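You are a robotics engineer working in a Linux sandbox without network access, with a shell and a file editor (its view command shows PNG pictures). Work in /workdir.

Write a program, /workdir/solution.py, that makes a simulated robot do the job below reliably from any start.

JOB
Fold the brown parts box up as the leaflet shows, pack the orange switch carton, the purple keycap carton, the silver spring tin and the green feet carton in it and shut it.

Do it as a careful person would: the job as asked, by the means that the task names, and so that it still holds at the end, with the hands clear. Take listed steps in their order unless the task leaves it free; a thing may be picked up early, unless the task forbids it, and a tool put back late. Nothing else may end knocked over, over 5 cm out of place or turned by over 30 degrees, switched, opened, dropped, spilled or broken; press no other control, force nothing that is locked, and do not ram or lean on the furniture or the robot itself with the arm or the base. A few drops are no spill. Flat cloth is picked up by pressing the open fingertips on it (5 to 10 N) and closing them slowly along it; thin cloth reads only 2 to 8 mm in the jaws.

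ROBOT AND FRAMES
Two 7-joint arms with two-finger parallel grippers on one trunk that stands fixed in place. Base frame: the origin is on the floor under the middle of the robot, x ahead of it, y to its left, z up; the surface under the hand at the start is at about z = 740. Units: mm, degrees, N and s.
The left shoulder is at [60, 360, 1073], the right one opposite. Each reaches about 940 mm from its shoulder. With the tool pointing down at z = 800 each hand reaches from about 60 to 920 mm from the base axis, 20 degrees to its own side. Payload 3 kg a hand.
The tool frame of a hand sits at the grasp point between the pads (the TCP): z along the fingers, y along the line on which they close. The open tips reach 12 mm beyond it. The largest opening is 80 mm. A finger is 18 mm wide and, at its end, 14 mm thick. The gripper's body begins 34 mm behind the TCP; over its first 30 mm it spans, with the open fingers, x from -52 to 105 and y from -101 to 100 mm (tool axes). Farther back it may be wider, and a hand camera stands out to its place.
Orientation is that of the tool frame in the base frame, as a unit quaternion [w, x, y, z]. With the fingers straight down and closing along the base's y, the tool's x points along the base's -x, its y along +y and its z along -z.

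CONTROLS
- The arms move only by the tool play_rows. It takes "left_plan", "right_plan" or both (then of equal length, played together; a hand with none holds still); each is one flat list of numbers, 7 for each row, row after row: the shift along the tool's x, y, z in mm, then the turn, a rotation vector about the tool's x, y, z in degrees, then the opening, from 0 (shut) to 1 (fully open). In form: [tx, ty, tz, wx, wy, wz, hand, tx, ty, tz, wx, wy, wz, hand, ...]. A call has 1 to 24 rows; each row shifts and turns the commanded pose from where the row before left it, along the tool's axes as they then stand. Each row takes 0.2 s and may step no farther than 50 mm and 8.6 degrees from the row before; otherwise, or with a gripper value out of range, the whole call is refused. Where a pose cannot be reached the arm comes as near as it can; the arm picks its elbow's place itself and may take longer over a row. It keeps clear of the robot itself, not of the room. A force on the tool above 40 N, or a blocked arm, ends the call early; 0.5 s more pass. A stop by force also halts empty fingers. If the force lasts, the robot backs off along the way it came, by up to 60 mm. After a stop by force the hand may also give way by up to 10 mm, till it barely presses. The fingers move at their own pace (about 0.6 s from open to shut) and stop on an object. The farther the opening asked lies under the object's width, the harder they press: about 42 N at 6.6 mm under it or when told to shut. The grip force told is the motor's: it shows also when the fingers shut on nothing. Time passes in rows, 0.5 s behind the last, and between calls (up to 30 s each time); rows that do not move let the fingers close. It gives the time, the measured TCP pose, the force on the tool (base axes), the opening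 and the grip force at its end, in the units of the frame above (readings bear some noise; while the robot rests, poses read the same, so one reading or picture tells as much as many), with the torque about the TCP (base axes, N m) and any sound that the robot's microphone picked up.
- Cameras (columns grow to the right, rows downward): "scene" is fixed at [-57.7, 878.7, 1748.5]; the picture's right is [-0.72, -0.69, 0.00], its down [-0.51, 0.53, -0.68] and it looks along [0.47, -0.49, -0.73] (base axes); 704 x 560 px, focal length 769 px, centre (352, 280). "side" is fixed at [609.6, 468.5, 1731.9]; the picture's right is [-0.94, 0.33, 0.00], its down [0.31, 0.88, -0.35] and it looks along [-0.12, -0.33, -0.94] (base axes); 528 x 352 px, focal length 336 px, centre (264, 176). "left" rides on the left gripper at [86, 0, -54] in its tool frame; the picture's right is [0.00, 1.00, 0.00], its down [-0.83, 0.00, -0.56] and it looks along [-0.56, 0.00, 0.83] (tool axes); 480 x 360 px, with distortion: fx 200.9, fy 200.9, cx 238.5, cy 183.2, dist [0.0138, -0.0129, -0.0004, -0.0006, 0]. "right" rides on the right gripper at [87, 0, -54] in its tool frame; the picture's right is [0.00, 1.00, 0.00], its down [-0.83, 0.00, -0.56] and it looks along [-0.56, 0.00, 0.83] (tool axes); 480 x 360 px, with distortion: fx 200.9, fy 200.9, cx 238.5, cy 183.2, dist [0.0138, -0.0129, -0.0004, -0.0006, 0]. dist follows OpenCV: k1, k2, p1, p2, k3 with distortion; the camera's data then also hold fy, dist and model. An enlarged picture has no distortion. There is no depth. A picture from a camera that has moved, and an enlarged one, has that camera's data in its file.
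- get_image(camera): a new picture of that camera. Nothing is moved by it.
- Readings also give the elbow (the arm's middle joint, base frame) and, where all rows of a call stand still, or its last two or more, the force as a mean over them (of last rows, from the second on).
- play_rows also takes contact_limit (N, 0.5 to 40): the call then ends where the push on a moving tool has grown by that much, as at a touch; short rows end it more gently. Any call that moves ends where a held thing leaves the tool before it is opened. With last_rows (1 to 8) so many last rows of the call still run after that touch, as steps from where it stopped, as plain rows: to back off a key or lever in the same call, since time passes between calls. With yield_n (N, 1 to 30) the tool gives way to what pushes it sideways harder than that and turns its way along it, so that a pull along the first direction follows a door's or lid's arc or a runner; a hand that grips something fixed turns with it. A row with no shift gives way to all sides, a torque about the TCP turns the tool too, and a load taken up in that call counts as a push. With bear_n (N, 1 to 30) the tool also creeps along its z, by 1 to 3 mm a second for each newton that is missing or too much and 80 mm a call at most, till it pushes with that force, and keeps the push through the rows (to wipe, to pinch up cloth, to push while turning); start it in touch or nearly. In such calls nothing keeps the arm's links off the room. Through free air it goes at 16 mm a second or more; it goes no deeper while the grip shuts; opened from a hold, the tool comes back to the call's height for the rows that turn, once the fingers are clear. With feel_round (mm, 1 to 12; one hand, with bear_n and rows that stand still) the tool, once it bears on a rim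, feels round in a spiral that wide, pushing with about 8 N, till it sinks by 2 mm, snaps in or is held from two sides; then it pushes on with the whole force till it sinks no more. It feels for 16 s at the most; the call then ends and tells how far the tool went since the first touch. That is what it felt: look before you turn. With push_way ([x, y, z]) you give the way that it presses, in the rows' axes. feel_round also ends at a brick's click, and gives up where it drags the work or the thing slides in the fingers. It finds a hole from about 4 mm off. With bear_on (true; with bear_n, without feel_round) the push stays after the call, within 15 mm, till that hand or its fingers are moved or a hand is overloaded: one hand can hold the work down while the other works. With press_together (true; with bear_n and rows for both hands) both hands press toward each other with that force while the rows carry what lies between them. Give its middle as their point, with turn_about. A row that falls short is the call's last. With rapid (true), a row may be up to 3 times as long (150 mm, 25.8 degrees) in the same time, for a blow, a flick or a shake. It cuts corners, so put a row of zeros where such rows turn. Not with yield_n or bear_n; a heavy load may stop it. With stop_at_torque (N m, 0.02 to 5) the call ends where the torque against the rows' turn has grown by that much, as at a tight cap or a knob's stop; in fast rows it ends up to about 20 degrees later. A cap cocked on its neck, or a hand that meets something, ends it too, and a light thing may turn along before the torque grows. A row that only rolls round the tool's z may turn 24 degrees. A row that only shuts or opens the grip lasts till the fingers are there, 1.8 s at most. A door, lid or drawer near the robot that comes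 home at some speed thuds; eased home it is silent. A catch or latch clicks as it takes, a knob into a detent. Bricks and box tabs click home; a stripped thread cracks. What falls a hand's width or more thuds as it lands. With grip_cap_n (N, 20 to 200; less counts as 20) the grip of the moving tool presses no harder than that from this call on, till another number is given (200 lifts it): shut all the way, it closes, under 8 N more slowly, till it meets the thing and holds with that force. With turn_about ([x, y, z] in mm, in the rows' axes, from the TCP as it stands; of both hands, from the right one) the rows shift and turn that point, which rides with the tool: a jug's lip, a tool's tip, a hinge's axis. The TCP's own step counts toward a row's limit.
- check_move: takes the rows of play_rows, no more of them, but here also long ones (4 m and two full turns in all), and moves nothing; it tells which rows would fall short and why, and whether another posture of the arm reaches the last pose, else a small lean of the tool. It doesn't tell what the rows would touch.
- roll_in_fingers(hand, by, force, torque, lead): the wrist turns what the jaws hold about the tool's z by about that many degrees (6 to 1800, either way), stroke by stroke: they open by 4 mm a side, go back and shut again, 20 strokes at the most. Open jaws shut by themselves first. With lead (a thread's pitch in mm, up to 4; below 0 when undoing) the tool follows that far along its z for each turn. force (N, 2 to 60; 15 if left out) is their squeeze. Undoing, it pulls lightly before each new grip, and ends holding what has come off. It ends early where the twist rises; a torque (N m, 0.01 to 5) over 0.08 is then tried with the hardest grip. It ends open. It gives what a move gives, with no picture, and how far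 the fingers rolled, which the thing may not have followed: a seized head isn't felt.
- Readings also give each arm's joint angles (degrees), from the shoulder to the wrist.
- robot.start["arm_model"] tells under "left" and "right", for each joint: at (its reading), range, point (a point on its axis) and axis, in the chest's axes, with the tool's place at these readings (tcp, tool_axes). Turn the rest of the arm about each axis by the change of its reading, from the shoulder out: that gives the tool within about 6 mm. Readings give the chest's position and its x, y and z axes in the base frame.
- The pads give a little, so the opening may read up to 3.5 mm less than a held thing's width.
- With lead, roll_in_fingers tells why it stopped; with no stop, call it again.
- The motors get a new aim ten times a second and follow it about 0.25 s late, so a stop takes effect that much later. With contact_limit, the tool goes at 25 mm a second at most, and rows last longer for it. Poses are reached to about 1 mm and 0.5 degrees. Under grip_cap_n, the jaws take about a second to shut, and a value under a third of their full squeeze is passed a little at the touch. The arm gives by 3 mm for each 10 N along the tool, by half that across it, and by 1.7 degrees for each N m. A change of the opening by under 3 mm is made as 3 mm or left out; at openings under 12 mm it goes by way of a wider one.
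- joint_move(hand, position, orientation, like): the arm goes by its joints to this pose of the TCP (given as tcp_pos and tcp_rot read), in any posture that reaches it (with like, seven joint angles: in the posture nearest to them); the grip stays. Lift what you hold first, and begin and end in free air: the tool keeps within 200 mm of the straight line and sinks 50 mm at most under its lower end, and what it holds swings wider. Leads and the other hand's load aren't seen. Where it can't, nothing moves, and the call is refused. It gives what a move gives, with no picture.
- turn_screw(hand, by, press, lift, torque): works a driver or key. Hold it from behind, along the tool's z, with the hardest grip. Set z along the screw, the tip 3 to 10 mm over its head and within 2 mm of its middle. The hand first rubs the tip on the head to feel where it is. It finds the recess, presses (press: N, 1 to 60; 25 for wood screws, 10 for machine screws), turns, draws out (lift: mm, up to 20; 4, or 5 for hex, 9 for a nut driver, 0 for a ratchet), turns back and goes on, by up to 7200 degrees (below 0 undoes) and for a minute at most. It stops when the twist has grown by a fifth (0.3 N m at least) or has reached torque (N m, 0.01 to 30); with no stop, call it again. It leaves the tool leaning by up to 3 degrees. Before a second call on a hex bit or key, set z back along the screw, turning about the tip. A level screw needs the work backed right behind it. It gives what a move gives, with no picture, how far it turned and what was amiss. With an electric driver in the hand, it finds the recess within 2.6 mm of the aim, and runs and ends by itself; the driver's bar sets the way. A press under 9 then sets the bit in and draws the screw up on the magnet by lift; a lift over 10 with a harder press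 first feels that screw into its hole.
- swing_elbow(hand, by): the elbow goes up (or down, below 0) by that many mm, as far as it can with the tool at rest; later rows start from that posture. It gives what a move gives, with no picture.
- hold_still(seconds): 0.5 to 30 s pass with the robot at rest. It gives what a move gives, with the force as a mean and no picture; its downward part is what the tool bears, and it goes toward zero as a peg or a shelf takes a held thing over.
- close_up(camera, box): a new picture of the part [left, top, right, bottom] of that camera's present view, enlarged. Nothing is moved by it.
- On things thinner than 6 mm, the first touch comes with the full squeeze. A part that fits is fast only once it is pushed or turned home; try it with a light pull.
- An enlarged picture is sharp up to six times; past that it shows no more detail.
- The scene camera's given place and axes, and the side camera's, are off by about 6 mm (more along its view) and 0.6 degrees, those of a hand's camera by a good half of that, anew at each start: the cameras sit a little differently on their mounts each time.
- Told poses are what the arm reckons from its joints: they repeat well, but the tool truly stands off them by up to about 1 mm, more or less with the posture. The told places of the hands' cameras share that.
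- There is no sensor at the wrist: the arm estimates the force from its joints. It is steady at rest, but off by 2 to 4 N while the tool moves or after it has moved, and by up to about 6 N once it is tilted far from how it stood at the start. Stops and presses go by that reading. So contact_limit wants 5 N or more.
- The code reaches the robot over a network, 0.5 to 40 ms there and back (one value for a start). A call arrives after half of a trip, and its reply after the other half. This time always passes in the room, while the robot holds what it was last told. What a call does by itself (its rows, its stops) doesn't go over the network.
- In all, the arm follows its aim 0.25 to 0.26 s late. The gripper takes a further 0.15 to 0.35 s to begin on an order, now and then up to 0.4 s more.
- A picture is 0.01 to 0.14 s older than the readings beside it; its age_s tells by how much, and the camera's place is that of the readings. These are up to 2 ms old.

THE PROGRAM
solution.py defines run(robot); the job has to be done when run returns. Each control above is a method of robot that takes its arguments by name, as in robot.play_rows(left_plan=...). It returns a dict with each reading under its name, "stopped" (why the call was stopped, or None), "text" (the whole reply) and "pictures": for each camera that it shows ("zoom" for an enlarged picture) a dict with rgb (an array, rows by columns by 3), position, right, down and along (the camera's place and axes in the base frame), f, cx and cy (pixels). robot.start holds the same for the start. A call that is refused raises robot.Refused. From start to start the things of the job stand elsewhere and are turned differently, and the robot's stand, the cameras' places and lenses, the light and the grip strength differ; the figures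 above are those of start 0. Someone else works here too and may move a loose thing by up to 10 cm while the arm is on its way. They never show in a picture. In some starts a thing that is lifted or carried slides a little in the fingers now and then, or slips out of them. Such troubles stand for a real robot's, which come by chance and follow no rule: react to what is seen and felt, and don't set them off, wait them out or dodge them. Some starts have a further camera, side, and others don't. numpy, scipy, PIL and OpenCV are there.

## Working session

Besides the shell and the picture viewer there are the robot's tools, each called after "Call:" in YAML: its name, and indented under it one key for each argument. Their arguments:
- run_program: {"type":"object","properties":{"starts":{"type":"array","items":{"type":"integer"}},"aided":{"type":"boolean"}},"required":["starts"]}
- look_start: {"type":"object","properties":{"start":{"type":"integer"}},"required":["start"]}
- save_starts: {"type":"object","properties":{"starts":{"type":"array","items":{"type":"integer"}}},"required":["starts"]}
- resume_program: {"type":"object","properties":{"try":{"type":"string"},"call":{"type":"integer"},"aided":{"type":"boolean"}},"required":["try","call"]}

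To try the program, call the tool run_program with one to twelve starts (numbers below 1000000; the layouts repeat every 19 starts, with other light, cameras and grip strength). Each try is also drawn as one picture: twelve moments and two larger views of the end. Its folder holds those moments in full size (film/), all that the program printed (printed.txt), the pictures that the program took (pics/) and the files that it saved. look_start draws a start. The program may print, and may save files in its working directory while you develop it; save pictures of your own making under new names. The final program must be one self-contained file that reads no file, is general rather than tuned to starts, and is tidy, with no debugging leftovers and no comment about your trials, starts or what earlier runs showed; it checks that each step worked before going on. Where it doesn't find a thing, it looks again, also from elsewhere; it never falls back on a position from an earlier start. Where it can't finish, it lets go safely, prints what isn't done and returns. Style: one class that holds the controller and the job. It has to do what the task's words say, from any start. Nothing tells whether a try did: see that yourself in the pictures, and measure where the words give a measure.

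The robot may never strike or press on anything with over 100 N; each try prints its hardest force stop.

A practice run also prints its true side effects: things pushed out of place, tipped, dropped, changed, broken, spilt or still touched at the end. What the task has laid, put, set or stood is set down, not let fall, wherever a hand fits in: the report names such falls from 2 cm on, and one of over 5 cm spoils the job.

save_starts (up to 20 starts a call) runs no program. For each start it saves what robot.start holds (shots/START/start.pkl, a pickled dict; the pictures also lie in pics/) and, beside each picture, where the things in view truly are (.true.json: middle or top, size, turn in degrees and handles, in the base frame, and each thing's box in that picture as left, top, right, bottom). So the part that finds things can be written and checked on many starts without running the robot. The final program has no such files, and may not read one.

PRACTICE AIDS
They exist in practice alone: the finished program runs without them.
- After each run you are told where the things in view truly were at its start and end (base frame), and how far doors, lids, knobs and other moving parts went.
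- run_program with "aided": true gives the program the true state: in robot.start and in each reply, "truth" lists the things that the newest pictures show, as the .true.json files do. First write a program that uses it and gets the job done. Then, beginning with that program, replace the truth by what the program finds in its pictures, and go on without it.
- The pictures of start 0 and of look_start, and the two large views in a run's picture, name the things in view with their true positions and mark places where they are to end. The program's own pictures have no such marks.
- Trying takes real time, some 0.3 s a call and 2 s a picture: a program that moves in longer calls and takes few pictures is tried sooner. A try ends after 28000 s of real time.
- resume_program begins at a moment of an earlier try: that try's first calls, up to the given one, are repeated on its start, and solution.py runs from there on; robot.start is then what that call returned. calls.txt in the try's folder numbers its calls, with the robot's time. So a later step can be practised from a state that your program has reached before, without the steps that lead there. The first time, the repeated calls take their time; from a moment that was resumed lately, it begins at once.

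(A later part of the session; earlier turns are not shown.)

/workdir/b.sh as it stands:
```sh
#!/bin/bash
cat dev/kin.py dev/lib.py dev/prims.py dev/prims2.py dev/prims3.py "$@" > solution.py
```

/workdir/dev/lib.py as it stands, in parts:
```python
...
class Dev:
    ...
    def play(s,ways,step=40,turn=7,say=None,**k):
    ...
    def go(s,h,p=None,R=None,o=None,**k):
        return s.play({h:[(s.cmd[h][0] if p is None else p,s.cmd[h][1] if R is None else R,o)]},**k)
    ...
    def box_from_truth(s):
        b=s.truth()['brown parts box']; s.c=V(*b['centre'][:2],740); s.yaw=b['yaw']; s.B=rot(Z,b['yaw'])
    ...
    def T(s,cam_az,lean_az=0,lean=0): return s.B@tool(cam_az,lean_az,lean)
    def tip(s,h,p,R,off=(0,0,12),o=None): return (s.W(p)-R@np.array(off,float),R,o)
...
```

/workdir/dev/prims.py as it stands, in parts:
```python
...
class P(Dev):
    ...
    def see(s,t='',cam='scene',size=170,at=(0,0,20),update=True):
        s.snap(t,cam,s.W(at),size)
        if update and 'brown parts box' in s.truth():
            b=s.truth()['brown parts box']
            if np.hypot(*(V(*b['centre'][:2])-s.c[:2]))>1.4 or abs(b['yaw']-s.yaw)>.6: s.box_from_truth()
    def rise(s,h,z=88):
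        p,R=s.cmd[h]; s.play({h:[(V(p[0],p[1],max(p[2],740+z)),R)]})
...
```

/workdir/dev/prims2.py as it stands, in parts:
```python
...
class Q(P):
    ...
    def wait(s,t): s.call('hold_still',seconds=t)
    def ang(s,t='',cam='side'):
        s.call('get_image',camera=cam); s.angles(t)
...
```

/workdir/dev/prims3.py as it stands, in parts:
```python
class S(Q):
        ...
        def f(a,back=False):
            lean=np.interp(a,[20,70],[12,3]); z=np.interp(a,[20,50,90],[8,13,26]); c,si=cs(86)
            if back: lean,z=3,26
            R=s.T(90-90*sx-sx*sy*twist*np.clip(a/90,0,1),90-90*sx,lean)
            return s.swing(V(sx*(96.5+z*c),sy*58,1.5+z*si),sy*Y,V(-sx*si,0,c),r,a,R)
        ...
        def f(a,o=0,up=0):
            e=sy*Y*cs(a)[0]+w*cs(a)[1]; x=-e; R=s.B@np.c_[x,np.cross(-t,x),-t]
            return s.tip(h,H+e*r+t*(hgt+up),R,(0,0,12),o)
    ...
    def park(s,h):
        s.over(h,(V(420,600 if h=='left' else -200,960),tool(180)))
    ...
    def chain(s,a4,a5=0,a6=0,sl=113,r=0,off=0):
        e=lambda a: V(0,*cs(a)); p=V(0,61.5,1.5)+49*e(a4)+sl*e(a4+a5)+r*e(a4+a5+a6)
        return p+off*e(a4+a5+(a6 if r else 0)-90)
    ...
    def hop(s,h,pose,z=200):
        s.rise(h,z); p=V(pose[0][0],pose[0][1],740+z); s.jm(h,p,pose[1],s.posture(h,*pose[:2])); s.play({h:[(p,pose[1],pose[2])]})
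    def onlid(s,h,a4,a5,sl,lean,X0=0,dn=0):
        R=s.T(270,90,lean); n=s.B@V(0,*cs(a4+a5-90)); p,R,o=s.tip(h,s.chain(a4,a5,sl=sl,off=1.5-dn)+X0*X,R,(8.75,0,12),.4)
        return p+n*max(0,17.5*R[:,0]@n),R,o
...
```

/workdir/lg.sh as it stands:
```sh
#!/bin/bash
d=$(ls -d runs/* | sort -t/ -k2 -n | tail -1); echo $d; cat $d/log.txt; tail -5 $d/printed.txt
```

```bash
cd /workdir && cat dev/prims2.py dev/prims3.py
```

```text
def cs(a): return np.cos(np.radians(a)),np.sin(np.radians(a))
class Q(P):
    LOW={'left':-15,'right':137}
    def split(s,h,R):
        """azimuth (in the arm's continuous range) and lean rotation vector"""
        ax=np.cross(-Z,R[:,2]); n=np.linalg.norm(ax); rv=ax/n*np.arctan2(n,-R[2,2]) if n>1e-9 else V(0,0,0)
        x=Rot.from_rotvec(-rv).apply(R[:,0]); az=np.degrees(np.arctan2(x[1],x[0]))
        return (az-s.LOW[h]+30)%360+s.LOW[h]-30,rv
    def route(s,h,pose,z=88):
        p,R=s.cmd[h]; q,Qr=pose[:2]; o=pose[2] if len(pose)>2 else None
        a=V(p[0],p[1],max(p[2],740+z)); b=V(q[0],q[1],max(q[2],740+z))
        (a0,l0),(a1,l1)=s.split(h,R),s.split(h,Qr)
        n=max(1,int(np.ceil(max(np.linalg.norm(b-a)/45,(abs(a1-a0)+np.degrees(np.linalg.norm(l1-l0)))/8))))
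        way=[(a,R,None)] if a[2]>p[2]+1 else []
        for t in np.linspace(0,1,n+1)[1:]:
            way.append((a+(b-a)*t,Rot.from_rotvec(l0+(l1-l0)*t).as_matrix()@tool(a0+(a1-a0)*t),o))
        return way
    def over(s,h,pose,z=88): s.play({h:s.route(h,pose,z)},step=46,turn=8.2)
    def park(s,h):
        s.over(h,(V(480,s.c[1]+(330 if h=='left' else -400),940),tool(180)))
    def wait(s,t): s.call('hold_still',seconds=t)
    def ang(s,t='',cam='side'):
        s.call('get_image',camera=cam); s.angles(t)
    def padpose(s,h,hinge,az,cam):
        u=dirv(az); sg=np.sign((s.B.T@s.T(cam))[:,1]@u); H=V(*hinge,0)
        def at(x,z,lean=2.5,o=1): return s.tip(h,H+u*x+z*Z,s.T(cam,az,lean),(0,40*o*sg,12),o)
        return at
    def raise_edge(s,h,at,L,pre=5.5,top=70,z=88,o=1):
        s.over(h,at(L+6,0),z); s.play({h:[at(L+6,5)]}); s.play({h:[at(L+6,-1.5)]},step=1)
        zc=-1.5+s.meas(h)[0][2]-s.cmd[h][0][2]
        s.play({h:[at(L+6,zc-1),at(L-pre,zc-1)]},step=1,say=f'preload zc={zc:.1f}')
        rad=lambda a: np.interp(a,[0,12,40,70],[L-pre,L-pre,L-pre,L-pre-4])
        s.play({h:[at(L-pre,zc+1),at(L-pre,zc+3)]+[at(rad(a)*cs(a)[0],zc+rad(a)*cs(a)[1],2.5,np.interp(a,[40,70],[1,o])) for a in [*range(7,41,3),*range(43,top+1,3)]]},step=5)
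    def crease(s,h,at,r,peak,dwell=8,start=75,lean=18):
        arc=lambda a,n=1.5: at(r*cs(a)[0]+n*cs(a)[1],1.5+r*cs(a)[1]-n*cs(a)[0],np.interp(a,[60,100],[2.5,lean]) if start>70 else lean)
        s.play({h:[arc(a) for a in np.linspace(start,peak,int((peak-start)/6))]},step=6)
        s.ang(f'peak {peak}'); s.wait(dwell)
        s.play({h:[arc(a) for a in np.linspace(peak,65,10)]},step=10); s.rise(h)
    def hold_floor(s,h,sx,X=60,lean=12):
        s.hold(h,(sx*X,0),s.T(0 if sx>0 else 180,0 if sx>0 else 180,lean),.6,depth=10)
    def pinch(s,h,sx,Y=0,lean=0,cam=270,z=24,press=0):
        R=s.T(cam,90,lean); f=lambda z,o: s.tip(h,(sx*96.5,Y,z),R,(0,0,12),o)
        s.over(h,f(z,.6)); s.play({h:[f(z,.6)]},step=25); s.play({h:[f(z,0)]})
        if press: s.play({h:[f(z-press,0)]},step=1.5)
        s.say(h,'pinch')
    def release(s,h,o=.6):
        p,R=s.meas(h); s.play({h:[(p,R,0)]}); s.play({h:[(p,R,o)]}); s.rise(h)
    def carry(s,h,c,yaw,xmax,ymin):
        p,R=s.cmd[h]; l=s.B.T@(p-s.c)+3*Z; Rl=s.B.T@R; dy=(yaw-s.yaw+180)%360-180; way=[]
        O=np.array([(sx*x,y,0) for sx in(-1,1) for x,y in((75,264),(133,201),(146,-98),(134,-117),(90,-166))]); mid=V(0,45,0)
        m0=s.W(mid); m1=V(*c,740)+rot(Z,yaw)@mid
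        for t in np.linspace(0,1,25):
            B=rot(Z,s.yaw+dy*t); cc=m0+(m1-m0)*t-B@mid; o=O@B.T+cc
            k=min(1,6*t); cc=cc+k*V(-max(0,o[:,0].max()-xmax),max(0,ymin-o[:,1].min()),0)
            way.append((cc+B@l,B@Rl,0))
        s.play({h:way},step=15,turn=5); s.c=cc; s.yaw=yaw; s.B=B; s.go(h,s.cmd[h][0]-3*Z)
    def ear(s,h,sx,sy,peak,cam,r=42,z=31,dwell=8):
        R=s.T(cam); f=lambda a: s.ear_pose(h,sx,sy,a,R,r,z)
        e=f(0); e0=(e[0]+s.B@V(sx*18,0,0),R,0)
        s.over(h,e0); s.play({h:[e0]})
        s.play({h:[f(a) for a in np.linspace(0,peak,20)]},step=8)
        s.see(f'ear peak {peak}',update=False); s.wait(dwell)
        s.play({h:[f(a) for a in np.linspace(peak,65,8)]},step=10); s.rise(h)
class S(Q):
    def touch(s,p,n,R):
        """closed fingertips against the plane through p (box frame) from the side n"""
        C=TIPS@(s.B.T@R).T; m=C.mean(0)
        return (s.W(p+n*(1.5-((C-m)@n).min())-m),R,0)
    def swing(s,hinge,u,w,r,a,R):
        c,si=cs(a); return s.touch(hinge+r*(u*c+w*si),u*si-w*c,R)
    def crease2(s,h,hinge,az,L,r,peak,cam=None,lean=20,dwell=8,back=65):
        R=s.T(az if cam is None else cam,az,lean); u=dirv(az); H=V(*hinge,1.5); f=lambda a: s.swing(H,u,Z,r,a,R)
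        e0=s.touch(H+u*(L+6)+6*Z,u,R)
        s.over(h,e0); s.play({h:[e0]})
        s.play({h:[s.touch(H+u*(L-6)+8*Z,u,R)]+[s.swing(H,u,Z,np.interp(a,[25,60],[L-7,r]),a,R) for a in np.linspace(25,peak,int((peak-25)/7))]},step=6)
        s.ang(f'peak {peak}'); s.wait(dwell)
        s.play({h:[f(a) for a in np.linspace(peak,back,10)]},step=10); s.rise(h)
    def pinch2(s,h,sx,Y=0,tilt=75,cam=270,r=24,press=4):
        R=s.T(cam,90-90*sx,90-tilt); f=lambda r,o,dz=0: s.tip(h,(sx*(96.5+r*cs(tilt)[0]),Y,1.5+r*cs(tilt)[1]+dz),R,(0,0,12),o)
        s.over(h,f(r,.6)); s.play({h:[f(r,.6)]},step=25); s.play({h:[f(r,0)]})
        if press: s.play({h:[f(r,0,-press)]},step=1.5)
        s.say(h,'pinch')
    def ear2(s,h,sx,sy,peak,r=44,dwell=8,twist=15):
        def f(a,back=False):
            lean=np.interp(a,[20,70],[12,3]); z=np.interp(a,[20,50,90],[8,13,26]); c,si=cs(86)
            if back: lean,z=3,26
            R=s.T(90-90*sx-sx*sy*twist*np.clip(a/90,0,1),90-90*sx,lean)
            return s.swing(V(sx*(96.5+z*c),sy*58,1.5+z*si),sy*Y,V(-sx*si,0,c),r,a,R)
        e=f(0); e0=(e[0]+s.B@V(sx*14,0,0),e[1],0)
        s.over(h,e0); s.play({h:[e0]})
        s.play({h:[f(a) for a in np.linspace(0,30,5)]},step=8); s.ang('ear 30')
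        s.play({h:[f(a) for a in np.linspace(37,65,5)]},step=8); s.ang('ear 65')
        s.play({h:[f(a) for a in np.linspace(72,peak,12)]},step=8)
        s.wait(dwell)
        s.play({h:[f(a,True) for a in np.linspace(peak,65,8)]},step=10); s.rise(h)
    def expect(s,name,lo,hi):
        T=s.truth()
        if name in T and not lo<=T[name]['now']<=hi: raise RuntimeError(name)
    def raise_edge(s,h,at,L,pre=5.5,z=88,top=58):
        u=unit(at(1,0)[0]-at(0,0)[0])
        s.over(h,at(L+45,0),z); s.play({h:[at(L+6,15),at(L+6,5)]}); s.play({h:[at(L+6,-1.5)]},step=1)
        zc=-1.5+s.meas(h)[0][2]-s.cmd[h][0][2]; F0=s.force(h)@u
        s.play({h:[at(L+6,zc-1),at(L-pre+1,zc-1)]},step=1); e=(s.meas(h)[0]-s.cmd[h][0])@u
        print(f'#{s.n} preload zc={zc:.1f} e={e:.1f} F0 {F0:.1f} F {s.force(h)@u:.1f}')
        r=L-pre+1-np.clip(1.3*(4.8-e),0,4); pt=lambda a,r: (r*cs(a)[0],zc+r*cs(a)[1])
        s.play({h:[at(r,zc-1),at(r,zc-1),at(r,zc+1),at(r,zc+3)]+[at(*pt(a,r)) for a in range(8,41,4)]},step=5); print(f'#{s.n} top1 r={r:.1f} {s.force(h)@u:.1f}')
        s.play({h:[at(L+7,30),at(L+7,6)]},step=8); s.ang('stroke1')
        r=L-pre; s.play({h:[at(L+6,zc+2),at(L,zc+1),at(r,zc+1),at(r,zc+3)]+[at(*pt(a,r)) for a in range(7,top+1,3)]},step=3); print(f'#{s.n} top2 {s.force(h)@u:.1f}')
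        s.play({h:[at(L+5,L)]},step=8)
    def resync(s,h):
        Dev.play(s,{h:[(s.cmd[h][0]+(0,0,max(25,828-s.cmd[h][0][2])),s.cmd[h][1])]}); p,R=s.cmd[h]; s.jm(h,p,R,s.last[h+'_joint angles']); s.cmd[h]=(p,R)
    def ear3(s,h,sx,sy,peak=145,r=39,tilt=83,dwell=8,hgt=32):
        c,si=cs(tilt); t=V(sx*c,0,si); w=V(-sx*si,0,c); H=V(sx*96.5,sy*58,1.5)
        def f(a,o=0,up=0):
            e=sy*Y*cs(a)[0]+w*cs(a)[1]; x=-e; R=s.B@np.c_[x,np.cross(-t,x),-t]
            return s.tip(h,H+e*r+t*(hgt+up),R,(0,0,12),o)
        s.over(h,f(0,.4,35)); s.play({h:[f(0,.4,35),f(0,.4)]},step=25); s.play({h:[f(0)]}); pass
        s.play({h:[f(a) for a in np.linspace(0,peak,21)[1:]]},turn=8)
        s.wait(dwell)
        s.play({h:[f(a) for a in np.linspace(peak,85,9)[1:]]},turn=8); s.play({h:[f(85,.35)]}); s.play({h:[f(85,.35,40)]})
    def grip_side(s,h,sx,Y=0,lean=0,tilt=88,cam=270,r=26,press=0):
        R=s.B@rot(V(0,1,0),sx*(90-tilt))@tool(cam,90,lean); f=lambda r,o,dz=0: s.tip(h,(sx*(96.5+r*cs(tilt)[0]),Y,1.5+r*cs(tilt)[1]+dz),R,(0,0,12),o)
        s.over(h,f(r,.6)); s.play({h:[f(r,.6)]},step=25); s.play({h:[f(r,0)]})
        if press: s.play({h:[f(r,0,-press)]},step=1.5)
    def pitch(s,h,Yh,deg,dwell=8,dz=0):
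        p,R=s.cmd[h]; H=s.W(0,Yh,1.5); ax=s.B@X
        f=lambda a: (H+rot(ax,a)@(p-H)+dz*Z*min(1,abs(a)/15),rot(ax,a)@R,0)
        s.play({h:[f(a) for a in np.linspace(0,deg,13)[1:]]},step=20); s.say(h,'pitched'); s.see('pitched',update=False,size=220); s.wait(dwell)
        s.play({h:[f(a) for a in np.linspace(deg,0,13)[1:]]},step=20)
    def park(s,h):
        s.over(h,(V(420,600 if h=='left' else -200,960),tool(180)))
    def strad(s,h,X0,cam,Yi,z,w,lean):
        """inner pad's bottom edge at (Yi,z), opening w"""
        R=s.T(cam,270,lean); sg=np.sign((s.B.T@R)[1,1]); return s.tip(h,(X0,Yi,z),R,(0,sg*w/2,12),w/80)
    def rollpose(s,h,X0,cam,tot,fw=89):
        a1=np.interp(tot,[28,60,100,130,150],[28,48,70,84,fw]); a2=(tot-a1)/2; e=lambda t: V(-cs(t)[0],cs(t)[1])
        h3=V(-61.5,1.5)+49.3*e(a1)+6.7*e(a1+a2); n=-e(tot+90)
        lean=np.interp(tot,[190,250],[25,0]); back=13.5*V(*cs(lean))
        r=np.interp(tot,[28,60,100,130,160,190,215,270],[26,33,36,32,31,34,39,41])
        p=h3+r*e(tot)+n*(1.5+max(0,-back@n))
        w=48 if tot<190 else min(48,(p[0]+65)/cs(lean)[0])
        return p,w,lean
    def free(s,h,up=25):
        Dev.play(s,{h:[(s.cmd[h][0]+up*Z,s.cmd[h][1])]*3}); s.sync(h)
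    def lidframe(s,a4,a5=0):
        e=lambda a: V(0,*cs(a)); h5=V(0,61.5,1.5)+49*e(a4); return h5,e(a4+a5),e(a4+a5+90)
    def wingpose(s,h,sx,a4,o,up=0,lean0=30,cam=270):
        h5,e,n=s.lidframe(a4); R=s.T(cam,90,lean0-a4); p=h5+72*e+22*n+V(sx*92,0,0)
        q=s.tip(h,p,R,(0,0,8),o); return (q[0]-up*R[:,2],R,o)
    def flappose(s,h,a4,a5,a6,o,up=0,cam=180,X0=0,r=18):
        h5,e,n=s.lidframe(a4,a5); h6=h5+113*e; a=a4+a5+a6; R=s.T(cam,90,90-a)
        return s.tip(h,h6+(r+up)*V(0,*cs(a))+V(X0,0,0),R,(0,0,12),o)
    def grip_front(s,h,X0,lean,press=3):
        az=0 if X0>=0 else 180; R=s.T(az,az,lean); f=lambda z,o: s.tip(h,(X0,-58.2,z),R,(0,0,12),o)
        s.over(h,f(27,.5)); s.play({h:[f(27,.5)]},step=25); s.play({h:[f(27,0)]})
        if press: s.play({h:[f(27-press,0)]},step=1.5)
    def raise2(s,h,at,L,pre=5.5,top=80):
        u=unit(at(1,0)[0]-at(0,0)[0])
        s.over(h,at(L+45,0)); s.play({h:[at(L+6,15),at(L+6,5)]}); s.play({h:[at(L+6,-1.5)]},step=1)
        zc=-1.5+s.meas(h)[0][2]-s.cmd[h][0][2]
        s.play({h:[at(L+6,zc-1),at(L-pre+1,zc-1)]},step=1); e=(s.meas(h)[0]-s.cmd[h][0])@u
        print(f'#{s.n} preload zc={zc:.1f} e={e:.1f} F {s.force(h)@u:.1f}')
        r=L-pre+1-np.clip(1.3*(4.8-e),0,4); pt=lambda a,r: (r*cs(a)[0],zc+r*cs(a)[1])
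        s.play({h:[at(r,zc-1),at(r,zc-1),at(r,zc+1),at(r,zc+3)]+[at(*pt(a,r)) for a in range(8,41,4)]},step=5); print(f'#{s.n} top1 r={r:.1f} {s.force(h)@u:.1f}')
        o=.55; g=lambda x,z: at(x,z,6,o)
        s.play({h:[at(L+7,30),g(L+7,30),g(L+7,30),g(L+7,8)]},step=8); s.ang('stroke1')
        r=L-pre; s.play({h:[g(L+6,zc+3),g(L,zc+3),g(r,zc+3)]+[g(*pt(a,r)) for a in range(8,top+1,4)]},step=3); print(f'#{s.n} top2 {s.force(h)@u:.1f}'); s.ang('top2'); s.wait(4)
        s.play({h:[g(*pt(a,r+3)) for a in(70,60,50)]+[g(L+5,L*.7)]},step=8)
    def crease3(s,h,hinge,az,L,r,peak,lean=15,dwell=6,back=75,cam=None):
        R=s.T(az if cam is None else cam,az,lean); u=dirv(az); H=V(*hinge,1.5); f=lambda a: s.swing(H,u,Z,r,a,R)
        e0=s.touch(H+u*(L+2)+.4*L*Z,u,R)
        s.over(h,(e0[0]+s.B@u*60,s.cmd[h][1],0)); s.over(h,(e0[0]+s.B@u*60,R,0)); s.play({h:[(e0[0]+s.B@u*10+25*Z,R,0),e0]})
        s.play({h:[f(a) for a in np.linspace(38,peak,int((peak-38)/7))]},step=6)
        s.ang(f'peak {peak}'); s.wait(dwell)
        s.play({h:[f(a) for a in np.linspace(peak,back,10)]},step=10); s.rise(h)
    def tilted(s,th,up):
        H=s.W(0,-63,0); Q=rot(s.B@X,th); return lambda p,R=np.eye(3): (H+Q@(p-H)+up*Z,Q@R)
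    def bite(s,hinge,a,o,up=0,cam=180,r=24):
        R=s.T(cam,90,90-a); return (hinge-R[:,2]*(r+up+12),R,o)
    def chain(s,a4,a5=0,a6=0,sl=113,r=0,off=0):
        e=lambda a: V(0,*cs(a)); p=V(0,61.5,1.5)+49*e(a4)+sl*e(a4+a5)+r*e(a4+a5+a6)
        return p+off*e(a4+a5+(a6 if r else 0)-90)
    def pad(s,h,p,w,lean,X0=0):
        R=s.T(180,90,lean); sg=np.sign((s.B.T@R)[1,1]); return s.tip(h,p+X0*X,R,(0,sg*w/2,12),w/80)
    def posture(s,h,p,R):
        best=None; a=s.arms[h]; sg=1 if h=='left' else -1
        for q7 in(-170,-100,-30,40,100):
            az=np.degrees(np.arctan2(p[1]-sg*360,p[0]-60))
            q,e=a.ik(p,R,[-sg*az,15,0,110,0,60,q7]); m=np.minimum(q-a.rng[:,0],a.rng[:,1]-q)
            sc=min(m.min(),40)-50*e-.05*abs(q[2])
            if best is None or sc>best[0]: best=(sc,q)
        return best[1]
    def hop(s,h,pose,z=200):
        s.rise(h,z); p=V(pose[0][0],pose[0][1],740+z); s.jm(h,p,pose[1],s.posture(h,*pose[:2])); s.play({h:[(p,pose[1],pose[2])]})
    def onlid(s,h,a4,a5,sl,lean,X0=0,dn=0):
        R=s.T(270,90,lean); n=s.B@V(0,*cs(a4+a5-90)); p,R,o=s.tip(h,s.chain(a4,a5,sl=sl,off=1.5-dn)+X0*X,R,(8.75,0,12),.4)
        return p+n*max(0,17.5*R[:,0]@n),R,o
    def pack(s,h,name,across,width,XY,cam):
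        t=s.truth()[name]; az=t['yaw']+(0 if across else 90); az=(az-190)%180+190
        c=V(*t['centre'][:2],744+8+12); R=tool(az); o=min(1,(width+18)/80)
        s.over(h,(c,R,o),z=110); s.play({h:[(c,R,o)]},step=25); s.play({h:[(c,R,0)]},say=name); w=s.last[h+'_gripper_width']
        q=s.W(*XY,3+8+12); R=s.T(cam); s.over(h,(q,R,0),z=95); s.play({h:[(q+6*Z,R,0)]},step=20); s.play({h:[(q-1*Z,R,0)]},step=2,say='down')
        s.play({h:[(q-1*Z,R,(width+6)/80)]}); s.rise(h,100)
```

```bash
cd /workdir && cat dev/e32.py dev/e33.py
```

```text
def run(robot):
    d=S(robot); d.box_from_truth(); d.only=('wing','lid','back wall'); d.open={'left':.6,'right':0}
    d.park('left'); h='right'; k='left'; d.hop(h,d.tip(h,(0,-58,27),d.T(0),o=.5)); d.grip_front(h,0,0,0); d.carry(h,(500,150),-25,9999,-999); d.see('moved',update=False)
    g=d.cmd[h]; G=lambda t: d.tilted(50*t,75*min(1,1.3*t))
    d.play({h:[(*G(t)(*g),0) for t in np.linspace(0,1,12)[1:]]},step=20,say='tilted')
    def b(t,ab,fl,o=0,up=0,L=162,dz=0): return d.bite(G(t)(d.W(-45,61.5,1.5))[0]+d.B@V(0,*cs(ab))*L+dz*Z,fl,o,up)
    d.over(k,b(1,47.5,47,1,70),z=330); d.play({k:[b(1,47.5,47,1,70),b(1,47.5,47,1)]},step=20); d.play({k:[b(1,47.5,47)]},say='bite')
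    ts=np.linspace(1,0,14)[1:]
    d.play({h:[(*G(t)(*g),0) for t in ts],k:[b(t,62-14.5*t,90-43*t,L=161) for t in ts]},step=48,turn=8.3,say='down'); d.wait(4); d.ang('down')
    d.play({k:[b(0,a,np.interp(a,[8,25],[115,90]),L=161) for a in np.linspace(58,8,14)]},say='turned'); d.wait(5); d.ang('turned')
    d.play({k:[b(0,a,np.interp(a,[8,16],[115,80]),L=161) for a in np.linspace(9,16,6)]}); d.play({k:[b(0,16,80,.5)]}); d.play({k:[b(0,16,80,.5,50)]}); d.ang('rest'); d.park(k)
    d.release(h); d.hop(h,(V(420,-300,940),tool(180),1)); d.see('moved',size=400,at=(0,-150,0)); d.call('get_image',camera='side'); T=d.last['truth']; d.truth=lambda r=None: {t['name'].replace('brown parts box ',''):t for t in T}
    d.pack(h,'orange switch carton',True,38,(0,25),180); d.pack(h,'purple keycap carton',False,62,(0,-21),270)
    d.pack(h,'silver spring tin',True,42,(63.5,-2),0); d.pack(h,'green feet carton',False,44,(-63,0),180); del d.truth
    d.over(h,(V(420,-200,940),tool(245),.3)); d.see('packed',size=200)
def run(robot):
    d=S(robot); d.box_from_truth(); d.only=('wing','lid','back wall'); d.open={'left':.5,'right':.3}
    h='right'; k='left'; Rr=d.T(270,270,45); XR=45; XL=-15
    g=lambda y,z: d.tip(h,(97,y,z),Rr,(8.75,0,12),1)
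    d.hop(h,g(-58,62)); d.play({h:[g(-58,62),g(-58,54)]},step=20); d.play({h:[g(-58,45)]},step=1.5,say='press')
    R=d.T(270,90,45); f=lambda y,z: d.tip(k,(XL,y,z),R,(8.75,0,12),.4)
    d.hop(k,f(280,24)); d.play({k:[f(280,24)]}); d.play({k:[f(203,24)]},step=10,say='under'); d.ang('under')
    K=np.array([(10,5,92,45),(30,10,92,50),(55,14,92,55),(78,16,80,55),(88,24,62,55),(89,40,55,55),(89,52,55,55)])
    for i,(a,b) in enumerate(zip(K,K[1:])):
        d.play({k:[d.onlid(k,*(a+(b-a)*t),XL,dn=2) for t in np.linspace(0,1,6)[1:]]},step=12); d.ang(f'{b}')
    d.play({h:[g(-58,56),g(-105,58),g(-120,95)]},step=10); d.ang('left')
    L=lambda a,l=55,dn=3: d.onlid(k,89.5,a,55,l,XL,dn)
    d.play({k:[L(a) for a in (56,60)]},step=6,say=''); d.ang('60')
    p=lambda a5,a6,r=22: d.tip(h,d.chain(89.5,a5,a6,r=r,off=1.5)+XR*X,Rr,(-8.75,0,12),1)
    e=p(60,55); d.play({h:[(e[0]+d.B@V(0,-30,25),Rr),(e[0]+d.B@V(0,-8,14),Rr)]},step=15); d.play({h:[p(60,a) for a in range(55,111,5)]},step=4,say='pushed'); d.ang('pushed'); d.see('pushed',update=False,size=130,at=(0,0,40))
    ts=np.linspace(0,1,9)[1:]
    d.play({h:[p(60+11*t,110-10*t) for t in ts],k:[L(60+11*t) for t in ts]},step=6,say='in'); d.ang('in')
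    d.play({k:[L(73,52),L(76,48)]},step=4,say=''); d.ang('76')
    d.play({h:[(d.cmd[h][0]+d.B@V(0,-15,5),Rr),(d.cmd[h][0]+d.B@V(0,-90,20),Rr)]},step=10); d.ang('off')
    d.play({k:[L(80,42),L(84,38),L(88,35),L(91,35)]},step=4,say='shut'); d.ang('shut')
    d.play({k:[L(91,35,7)]},step=1,say='press'); d.wait(8); d.ang('pressed')
    d.go(k,d.cmd[k][0]+20*Z,step=2); d.ang('off'); d.rise(k,200); d.park(k); d.park(h); d.wait(10); d.see('end',update=False,size=150,at=(0,0,40)); d.ang('end')
```

```bash
cd /workdir && ./lg.sh | cut -c1-170; ls runs/059_start4/pics | tail
```

```text
runs/059_start4
#5 press r p [562.1  55.4 807. ] err [0.7 1.  7.3] 1.3 loc [ 97.2 -59.1  67. ] Fl [-3.5  1.4 17.3] w 80.0 q [  39   37    2  110  117   20 -137]
#10 under l p [576.7 354.7 766.3] err [-0.7  1.1  0. ] 0.2 loc [-16.1 218.4  26.3] Fl [-0.5 -0.6 -0.6] w 31.6 q [ -3  40  -8 110  44  68  24]
#11 under ANG [499.0, 150.0, 741.0] -25.0 0 bw=11 llw=90 lid=7 lf=60 rlw=90
#13 [30 10 92 50] ANG [499.0, 150.0, 742.0] -25.0 0 bw=29 llw=90 lid=12 lf=60 rlw=90
#15 [55 14 92 55] ANG [499.0, 150.0, 743.0] -25.0 1 bw=52 llw=90 lid=17 lf=60 rlw=90
#17 [78 16 80 55] ANG [499.0, 150.0, 742.0] -25.0 0 bw=78 llw=90 lid=17 lf=60 rlw=90
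#19 [88 24 62 55] ANG [499.0, 150.0, 742.0] -25.0 1 bw=90 llw=90 lid=20 lf=60 rlw=90
#21 [89 40 55 55] ANG [499.0, 150.0, 741.0] -25.0 0 bw=90 llw=90 lid=37 lf=60 rlw=90
#23 [89 52 55 55] ANG [499.0, 150.0, 741.0] -25.0 0 bw=90 llw=90 lid=50 lf=60 rlw=90
#25 left ANG [499.0, 150.0, 741.0] -25.0 0 bw=90 llw=90 lid=51 lf=60 rlw=90
#26  l p [499.4 186.5 823.3] err [0.3 0.9 0.2] 0.2 loc [-15.1  33.2  83.3] Fl [-3.3 -0.8  3.4] w 31.6 q [  4  27   2 127  57  66  27]
#27 60 ANG [498.0, 149.0, 741.0] -25.0 0 bw=90 llw=90 lid=61 lf=60
#29 pushed r p [516.1  78.9 827.9] err [-0.2 -1.7 -0.9] 0.3 loc [ 45.5 -57.2  87.9] Fl [-4.7 -2.5  0.5] w 80.0 q [  44   32    2  114  125   16 -140]
#30 pushed ANG [499.0, 151.0, 741.0] -25.0 0 bw=85 llw=90 lid=71 lf=91 rlw=90
#32 pushed ANG [499.0, 151.0, 741.0] -25.0 0 bw=85 llw=90 lid=71 lf=91 rlw=90
#33 in r p [512.2  71.6 811.1] err [-0.4 -1.   2. ] 0.9 loc [ 45.1 -65.5  71.1] Fl [-4.2 -1.7  7.5] w 80.0 q [  44   34    0  115  128   19 -144]
#33 in l p [499.1 185.4 820.9] err [1.9 3.8 4.2] 0.3 loc [-14.9  32.1  80.9] Fl [-4.5  5.8 11.8] w 31.6 q [  4  27   2 127  57  66  27]
#33 OFF l p [499.1 185.4 820.9] err [1.9 3.8 4.2] 0.3 loc [-14.9  32.1  80.9] Fl [-4.5  5.8 11.8] w 31.6 q [  4  27   2 127  57  66  27]
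#34 in ANG [500.0, 152.0, 741.0] -25.0 0 bw=86 llw=90 lid=74 lf=82 rlw=90
#35  l p [498.6 184.2 821. ] err [2.4 4.8 7.3] 0.3 loc [-14.8  30.8  81. ] Fl [-5.7  4.6 21.8] w 31.6 q [  7  25   1 130  56  59  30]
#35 OFF l p [498.6 184.2 821. ] err [2.4 4.8 7.3] 0.3 loc [-14.8  30.8  81. ] Fl [-5.7  4.6 21.8] w 31.6 q [  7  25   1 130  56  59  30]
#36 76 ANG [500.0, 152.0, 741.0] -25.0 0 bw=85 llw=90 lid=74 lf=82 rlw=90
#38 off ANG [500.0, 152.0, 741.0] -25.0 0 bw=88 llw=90 lid=82 lf=58 rlw=90
#39 shut l p [495.6 177.3 809.9] err [1.4 2.  6.4] 0.2 loc [-14.6  23.3  69.9] Fl [-7.8 -2.2 17.6] w 31.6 q [ 14  22   1 134  52  45  35]
#40 shut ANG [500.0, 152.0, 741.0] -25.0 0 bw=87 llw=90 lid=89 lf=26 rlw=90
#41 press l p [496.  177.3 808.8] err [1.7 2.  9.3] 0.2 loc [-14.3  23.5  68.8] Fl [-9.1 -5.5 27.9] w 31.6 q [ 14  22   1 134  52  45  35]
#43 pressed ANG [501.0, 152.0, 741.0] -25.0 0 bw=87 llw=89 lid=90 lf=5 rlw=90
#45 off ANG [499.0, 151.0, 741.0] -25.0 0 bw=87 llw=89 lid=78 lf=24 rlw=90
#50 end ANG [498.0, 149.0, 741.0] -25.0 0 llw=89 lid=54 lf=24
#51 end ANG [498.0, 149.0, 741.0] -25.0 0 llw=89
458_side.json
458_side.png
461_side.json
461_side.png
463_side.json
463_side.png
468_zoom.json
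468_zoom.png
469_side.json
469_side.png
```

View /workdir/runs/059_start4/pics/450_zoom.png

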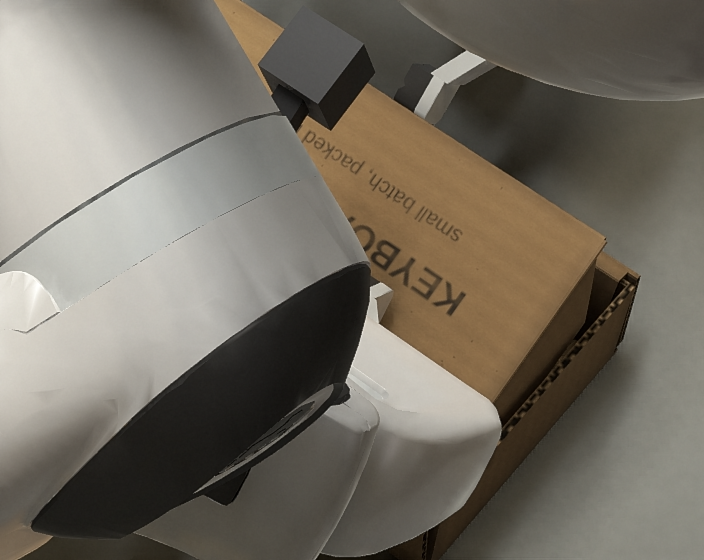

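View /workdir/runs/002_start0/pics/003_zoom.png

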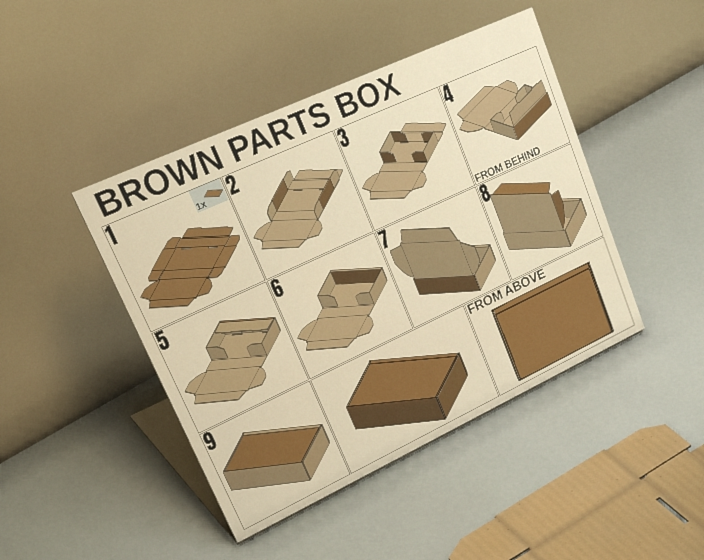

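```bash
cd /workdir && cat > dev/e34.py <<'EOF'
def run(robot):
    d=S(robot); d.box_from_truth(); d.only=('wing','lid','back wall'); d.open={'left':.5,'right':.3}
    h='right'; k='left'; Rr=d.T(270,270,45); XR=45; XL=-15
    g=lambda y,z: d.tip(h,(97,y,z),Rr,(8.75,0,12),1)
    d.hop(h,g(-58,62)); d.play({h:[g(-58,62),g(-58,54)]},step=20); d.play({h:[g(-58,45)]},step=1.5)
    R=d.T(270,90,45); f=lambda y,z: d.tip(k,(XL,y,z),R,(8.75,0,12),.4)
    d.hop(k,f(280,24)); d.play({k:[f(280,24)]}); d.play({k:[f(203,24)]},step=10)
    K=np.array([(10,5,92,45),(30,10,92,50),(55,14,92,55),(78,16,80,55),(88,24,62,55),(89,40,55,55),(89,52,55,55)])
    d.play({k:[d.onlid(k,*(a+(b-a)*t),XL,dn=2) for a,b in zip(K,K[1:]) for t in np.linspace(0,1,6)[1:]]},step=12)
    d.play({h:[g(-58,56),g(-105,58),g(-120,95)]},step=10)
    L=lambda a,l=55,dn=3: d.onlid(k,89.5,a,55,l,XL,dn)
    d.play({k:[L(a) for a in (56,60)]},step=6); d.ang('60')
    p=lambda y,z: d.tip(h,(XR,y,z),Rr,(-8.75,0,12),1)
    d.play({h:[p(-95,115),p(-75,104)]},step=15); d.play({h:[p(-63,91),p(-56,82)]},step=4); d.ang('a')
    d.play({h:[p(-49,76),p(-42,73)]},step=4,say='pushed'); d.ang('pushed')
    d.play({h:[p(-42,71),p(-42,69),p(-43,68)],k:[L(62),L(64),L(66)]},step=6); d.ang('66')
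    d.play({k:[L(69,54),L(72,52)]},step=4,say=''); d.ang('72')
    d.play({h:[p(-45,68),p(-47,68)],k:[L(73.5,51),L(75,50)]},step=4,say=''); d.ang('75')
    d.play({h:[p(-60,72),p(-140,90)]},step=10); d.ang('off')
    d.play({k:[L(80,42),L(84,38),L(88,35),L(91,35)]},step=4,say='shut'); d.ang('shut')
    d.play({k:[L(91,35,7)]},step=1,say='press'); d.wait(8); d.ang('pressed')
    d.go(k,d.cmd[k][0]+20*Z,step=2); d.ang('off'); d.rise(k,200); d.park(k); d.park(h); d.wait(10); d.see('end',update=False,size=150,at=(0,0,40)); d.wait(30); d.ang('end')
EOF
./b.sh dev/e34.py
```

```text
(no output)
```

Call:
resume_program:
  try: "057_start4"
  call: 356
  aided: true

```text
start 4: the program crashed; ended at 744 s after 29 calls; force stops 1, the hardest at 46 N; side effects: parts box lid is still touched; picture: runs/060_start4/film.png
truly, at the start (base frame, mm): brown parts box middle [554.0, 134.0, 741.0], turned -78.0 degrees; orange switch carton middle [437.0, -211.0, 754.0], turned 50.0 degrees; brown parts box inside top [556.0, 134.0, 743.0], turned -78.0 degrees; purple keycap carton middle [558.0, -193.0, 753.0], turned 43.0 degrees; silver spring tin middle [490.0, -266.0, 753.0], turned 47.0 degrees; green feet carton middle [505.0, -137.0, 753.0], turned 53.0 degrees; teal t-shirt middle [529.0, -536.0, 786.0], its own corners (two of the hem, then the upper outer ends) [[627.0, -579.0, 742.0], [595.0, -560.0, 741.0], [626.0, -496.0, 770.0], [625.0, -510.0, 744.0]], the middle of its top edge [470.0, -515.0, 819.0], 12% lying open; brown parts box left back ear middle [614.0, 270.0, 741.0], turned to 0.0 degrees (shut 90.0, open 0.0); brown parts box left lid wing middle [699.0, 276.0, 741.0], turned to 0.0 degrees (shut 90.0, open 0.0); brown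 parts box back wall middle [639.0, 151.0, 741.0], turned to -0.0 degrees (shut 90.0, open 0.0); brown parts box lid middle [718.0, 167.0, 741.0], turned to -0.0 degrees (shut 90.0, open 0.0); blue order tray middle [496.0, -204.0, 746.0], turned 47.0 degrees; brown parts box left side middle [530.0, 253.0, 741.0], turned to 0.0 degrees (shut 90.0, open 0.0); brown parts box lid flap middle [793.0, 183.0, 741.0], turned to 0.0 degrees (shut 90.0, open 0.0); brown parts box right lid wing middle [743.0, 60.0, 741.0], turned to 0.0 degrees (shut 90.0, open 0.0); brown parts box right back ear middle [663.0, 33.0, 741.0], turned to 0.0 degrees (shut 90.0, open 0.0)
truly, at the end (base frame, mm): brown parts box middle [501.0, 154.0, 741.0], turned -25.0 degrees; orange switch carton middle [512.0, 176.0, 753.0], turned -25.0 degrees; brown parts box inside top [502.0, 155.0, 743.0], turned -25.0 degrees; purple keycap carton middle [490.0, 133.0, 752.0], turned -25.0 degrees; silver spring tin middle [555.0, 124.0, 752.0], turned 155.0 degrees; green feet carton middle [441.0, 180.0, 752.0], turned -115.0 degrees; brown parts box lid middle [506.0, 163.0, 811.0], turned to 70.6 degrees (shut 90.0, open 0.0); brown parts box back wall middle [528.0, 210.0, 766.0], turned to 88.6 degrees (shut 90.0, open 0.0); brown parts box lid flap middle [477.0, 101.0, 818.0], turned to 60.5 degrees (shut 90.0, open 0.0); brown parts box wall top middle [477.0, 101.0, 791.0], turned to 75.5 degrees (shut 90.0, open 0.0); brown parts box left lid wing middle [418.0, 194.0, 795.0], turned to 89.6 degrees (shut 90.0, open 0.0); brown parts box left back ear middle [463.0, 236.0, 767.0], turned to 89.5 degrees (shut 90.0, open 0.0); brown parts box inner wall middle [478.0, 104.0, 768.0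], turned to 103.4 degrees (shut 90.0, open 0.0); brown parts box front wall middle [475.0, 98.0, 766.0], turned to 89.6 degrees (shut 90.0, open 0.0); brown parts box left side middle [413.0, 195.0, 766.0], turned to 88.6 degrees (shut 90.0, open 0.0); brown parts box right back ear middle [589.0, 177.0, 767.0], turned to 89.5 degrees (shut 90.0, open 0.0)
truly, parts that move: brown parts box left back ear turns from 90 (shut) to 0 (open) degrees: 0 at the start, 0 to 90.1 on the way, 89.5 at the end; brown parts box left lid wing turns from 90 (shut) to 0 (open) degrees: 0 at the start, 0 to 89.7 on the way, 89.6 at the end; brown parts box back wall turns from 90 (shut) to 0 (open) degrees: -0 at the start, -0 to 90.5 on the way, 88.6 at the end; brown parts box lid turns from 90 (shut) to 0 (open) degrees: -0 at the start, -0 to 74.1 on the way, 70.6 at the end; brown parts box left side turns from 90 (shut) to 0 (open) degrees: 0 at the start, 0 to 88.7 on the way, 88.6 at the end; brown parts box lid flap turns from 90 (shut) to 0 (open) degrees: 0 at the start, 0 to 92.9 on the way, 60.5 at the end; brown parts box right lid wing turns from 90 (shut) to 0 (open) degrees: 0 at the start, 0 to 90.3 on the way, 90.3 at the end; brown parts box right back ear turns from 90 (shut) to 0 (open) degrees: 0 at the start, 0 to 90 on the way, 89.5 at the end
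Traceback (most recent call last):
  File "solution.py", line 443, in run
    d.play({k:[L(80,42),L(84,38),L(88,35),L(91,35)]},step=4,say='shut'); d.ang('shut')
    ~~~~~~^^^^^^^^^^^^^^^^^^^^^^^^^^^^^^^^^^^^^^^^^^^^^^^^^^^^^^^^^^^^^
  File "solution.py", line 168, in play
    r=super().play(ways,**k)
  File "solution.py", line 110, in play
    if r['stopped']: raise RuntimeError('stopped')
                     ^^^^^^^^^^^^^^^^^^^^^^^^^^^^^
RuntimeError: stopped
```

```bash
cd /workdir && ./lg.sh | cut -c1-130
```

```text
runs/060_start4
#15 60 ANG [498.0, 148.0, 741.0] -25.0 0 bw=90 llw=90 lid=62 lf=60
#18 a ANG [498.0, 149.0, 741.0] -25.0 0 bw=89 llw=90 lid=66 lf=79 rlw=90
#19 pushed r p [515.2  79.2 813.9] err [-0.6 -0.4 -1.4] 0.4 loc [ 44.6 -57.3  73.9] Fl [-4.5 -0.3  0. ] w 80.0 q [  44   34    1  
#20 pushed ANG [501.0, 155.0, 741.0] -25.0 0 bw=85 llw=90 lid=74 lf=91 rlw=90
#22 66 ANG [501.0, 155.0, 741.0] -25.0 0 bw=86 llw=90 lid=74 lf=92 rlw=90
#23  l p [499.7 183.3 822.8] err [2.8 2.3 6.6] 0.4 loc [-13.4  30.5  82.8] Fl [-5.3  6.5 18.7] w 31.6 q [  6  26   0 128  57  63  
#24 72 ANG [501.0, 155.0, 741.0] -25.0 0 bw=87 llw=90 lid=73 lf=93 rlw=90
#25  r p [513.1  75.3 809.1] err [-0.6  0.2 -1.2] 0.3 loc [ 44.3 -61.7  69.1] Fl [-4.4  3.3 -1.4] w 80.0 q [  45   34    1  114  1
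#25  l p [499.7 182.2 822.7] err [3.3 2.3 8.4] 0.4 loc [-13.   29.5  82.7] Fl [-10.    5.5  30.5] w 31.6 q [  7  25   0 129  57  6
#25 OFF l p [499.7 182.2 822.7] err [3.3 2.3 8.4] 0.4 loc [-13.   29.5  82.7] Fl [-10.    5.5  30.5] w 31.6 q [  7  25   0 129  57
#26 75 ANG [502.0, 155.0, 741.0] -25.0 0 bw=87 llw=90 lid=72 lf=93 rlw=90
#28 off ANG [502.0, 154.0, 741.0] -25.0 0 bw=86 llw=90 lid=73 lf=92
   STOP stopped in row 4 (left hand): the force on the tool passed its limit at 46 N (the readings are from after the 
    r=super().play(ways,**k)
  File "solution.py", line 110, in play
    if r['stopped']: raise RuntimeError('stopped')
                     ^^^^^^^^^^^^^^^^^^^^^^^^^^^^^
RuntimeError: stopped
```

```bash
cd /workdir && cat > dev/e35.py <<'EOF'
def run(robot):
    d=S(robot); d.box_from_truth(); d.only=('wing','lid','back wall'); d.open={'left':.5,'right':.3}
    h='right'; k='left'; Rr=d.T(270,270,45); XR=50; XL=-15
    g=lambda y,z: d.tip(h,(97,y,z),Rr,(8.75,0,12),1)
    d.hop(h,g(-58,62)); d.play({h:[g(-58,62),g(-58,54)]},step=20); d.play({h:[g(-58,45)]},step=1.5)
    R=d.T(270,90,45); f=lambda y,z: d.tip(k,(XL,y,z),R,(8.75,0,12),.4)
    d.hop(k,f(280,24)); d.play({k:[f(280,24)]}); d.play({k:[f(203,24)]},step=10)
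    K=np.array([(10,5,92,45),(30,10,92,50),(55,14,92,55),(78,16,80,55),(88,24,62,55),(89,40,55,55),(89,52,55,55)])
    d.play({k:[d.onlid(k,*(a+(b-a)*t),XL,dn=2) for a,b in zip(K,K[1:]) for t in np.linspace(0,1,6)[1:]]},step=12)
    d.play({h:[g(-58,56),g(-105,58),g(-140,100)]},step=10)
    L=lambda a,l=55,dn=3: d.onlid(k,89.5,a,55,l,XL,dn)
    def p(y,z,lean=30):
        R=d.T(0,270,lean); sg=np.sign((d.B.T@R)[1,1]); return d.tip(h,(XR,y,z),R,(0,-sg*28,12),.7)
    c=lambda a5,a6,off=1.5: p(*d.chain(89.5,a5,a6,r=27,off=off)[1:])
    d.play({h:[p(-150,140)]}); d.play({k:[L(a) for a in (56,60)]},step=6); d.ang('60')
    d.play({h:[c(61.5,60,25),c(61.5,60,6)]},step=15); d.play({h:[c(61.5,a) for a in range(60,86,5)]},step=4); d.ang('a')
    d.play({h:[c(61.5,a) for a in range(90,111,5)]},step=4,say='pushed'); d.ang('pushed')
    ts=np.linspace(0,1,7)[1:]
    d.play({h:[c(61.5+9*t,110-3*t) for t in ts],k:[L(60+9*t) for t in ts]},step=6); d.ang('70')
    d.play({k:[L(72,53),L(74,51)]},step=4,say=''); d.ang('74')
    d.play({h:[p(-52,63),p(-62,68),p(-90,110),p(-160,140)]},step=8); d.ang('off')
    d.play({k:[L(80,42),L(84,38),L(88,35),L(91,35)]},step=4,say='shut'); d.ang('shut')
    d.play({k:[L(91,35,7)]},step=1,say='press'); d.wait(8); d.ang('pressed')
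    d.go(k,d.cmd[k][0]+20*Z,step=2); d.ang('off'); d.rise(k,200); d.park(k); d.park(h); d.wait(10); d.see('end',update=False,size=150,at=(0,0,40)); d.wait(30); d.ang('end')
EOF
./b.sh dev/e35.py
```

```text
(no output)
```

Call:
resume_program:
  try: "057_start4"
  call: 356
  aided: true

```text
start 4: the program crashed; ended at 750 s after 28 calls; force stops 1, the hardest at 47 N; side effects: parts box lid is still touched; picture: runs/061_start4/film.png
truly, at the start (base frame, mm): brown parts box middle [554.0, 134.0, 741.0], turned -78.0 degrees; orange switch carton middle [437.0, -211.0, 754.0], turned 50.0 degrees; brown parts box inside top [556.0, 134.0, 743.0], turned -78.0 degrees; purple keycap carton middle [558.0, -193.0, 753.0], turned 43.0 degrees; silver spring tin middle [490.0, -266.0, 753.0], turned 47.0 degrees; green feet carton middle [505.0, -137.0, 753.0], turned 53.0 degrees; teal t-shirt middle [529.0, -536.0, 786.0], its own corners (two of the hem, then the upper outer ends) [[627.0, -579.0, 742.0], [595.0, -560.0, 741.0], [626.0, -496.0, 770.0], [625.0, -510.0, 744.0]], the middle of its top edge [470.0, -515.0, 819.0], 12% lying open; brown parts box left back ear middle [614.0, 270.0, 741.0], turned to 0.0 degrees (shut 90.0, open 0.0); brown parts box left lid wing middle [699.0, 276.0, 741.0], turned to 0.0 degrees (shut 90.0, open 0.0); brown parts box back wall middle [639.0, 151.0, 741.0], turned to -0.0 degrees (shut 90.0, open 0.0); brown parts box lid middle [718.0, 167.0, 741.0], turned to -0.0 degrees (shut 90.0, open 0.0); blue order tray middle [496.0, -204.0, 746.0], turned 47.0 degrees; brown parts box left side middle [530.0, 253.0, 741.0], turned to 0.0 degrees (shut 90.0, open 0.0); brown parts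 box lid flap middle [793.0, 183.0, 741.0], turned to 0.0 degrees (shut 90.0, open 0.0); brown parts box right lid wing middle [743.0, 60.0, 741.0], turned to 0.0 degrees (shut 90.0, open 0.0); brown parts box right back ear middle [663.0, 33.0, 741.0], turned to 0.0 degrees (shut 90.0, open 0.0)
truly, at the end (base frame, mm): brown parts box middle [502.0, 151.0, 741.0], turned -23.0 degrees; orange switch carton middle [511.0, 173.0, 753.0], turned -23.0 degrees; brown parts box inside top [502.0, 153.0, 743.0], turned -23.0 degrees; purple keycap carton middle [491.0, 130.0, 752.0], turned -24.0 degrees; silver spring tin middle [556.0, 123.0, 752.0], turned 157.0 degrees; green feet carton middle [441.0, 175.0, 752.0], turned -113.0 degrees; brown parts box lid middle [505.0, 159.0, 811.0], turned to 69.7 degrees (shut 90.0, open 0.0); brown parts box back wall middle [526.0, 208.0, 766.0], turned to 89.6 degrees (shut 90.0, open 0.0); brown parts box lid flap middle [479.0, 97.0, 818.0], turned to 60.7 degrees (shut 90.0, open 0.0); brown parts box left lid wing middle [417.0, 187.0, 795.0], turned to 89.6 degrees (shut 90.0, open 0.0); brown parts box left back ear middle [460.0, 232.0, 767.0], turned to 89.6 degrees (shut 90.0, open 0.0); brown parts box wall top middle [479.0, 97.0, 791.0], turned to 75.9 degrees (shut 90.0, open 0.0); brown parts box inner wall middle [480.0, 101.0, 768.0], turned to 103.1 degrees (shut 90.0, open 0.0); brown parts box front wall middle [478.0, 94.0, 766.0], turned to 89.6 degrees (shut 90.0, open 0.0); brown parts box left side middle [412.0, 189.0, 766.0], turned to 88.6 degrees (shut 90.0, open 0.0); brown parts box right back ear middle [589.0, 178.0, 767.0], turned to 89.6 degrees (shut 90.0, open 0.0)
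truly, parts that move: brown parts box left back ear turns from 90 (shut) to 0 (open) degrees: 0 at the start, 0 to 90.1 on the way, 89.6 at the end; brown parts box left lid wing turns from 90 (shut) to 0 (open) degrees: 0 at the start, 0 to 89.7 on the way, 89.6 at the end; brown parts box back wall turns from 90 (shut) to 0 (open) degrees: -0 at the start, -0 to 90.5 on the way, 89.6 at the end; brown parts box lid turns from 90 (shut) to 0 (open) degrees: -0 at the start, -0 to 69.7 on the way, 69.7 at the end; brown parts box left side turns from 90 (shut) to 0 (open) degrees: 0 at the start, 0 to 88.7 on the way, 88.6 at the end; brown parts box lid flap turns from 90 (shut) to 0 (open) degrees: 0 at the start, 0 to 97.1 on the way, 60.7 at the end; brown parts box right lid wing turns from 90 (shut) to 0 (open) degrees: 0 at the start, 0 to 90.3 on the way, 90.3 at the end; brown parts box right back ear turns from 90 (shut) to 0 (open) degrees: 0 at the start, 0 to 90.1 on the way, 89.6 at the end
Traceback (most recent call last):
  File "solution.py", line 445, in run
    d.play({k:[L(80,42),L(84,38),L(88,35),L(91,35)]},step=4,say='shut'); d.ang('shut')
    ~~~~~~^^^^^^^^^^^^^^^^^^^^^^^^^^^^^^^^^^^^^^^^^^^^^^^^^^^^^^^^^^^^^
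  File "solution.py", line 168, in play
    r=super().play(ways,**k)
  File "solution.py", line 110, in play
    if r['stopped']: raise RuntimeError('stopped')
                     ^^^^^^^^^^^^^^^^^^^^^^^^^^^^^
RuntimeError: stopped
```

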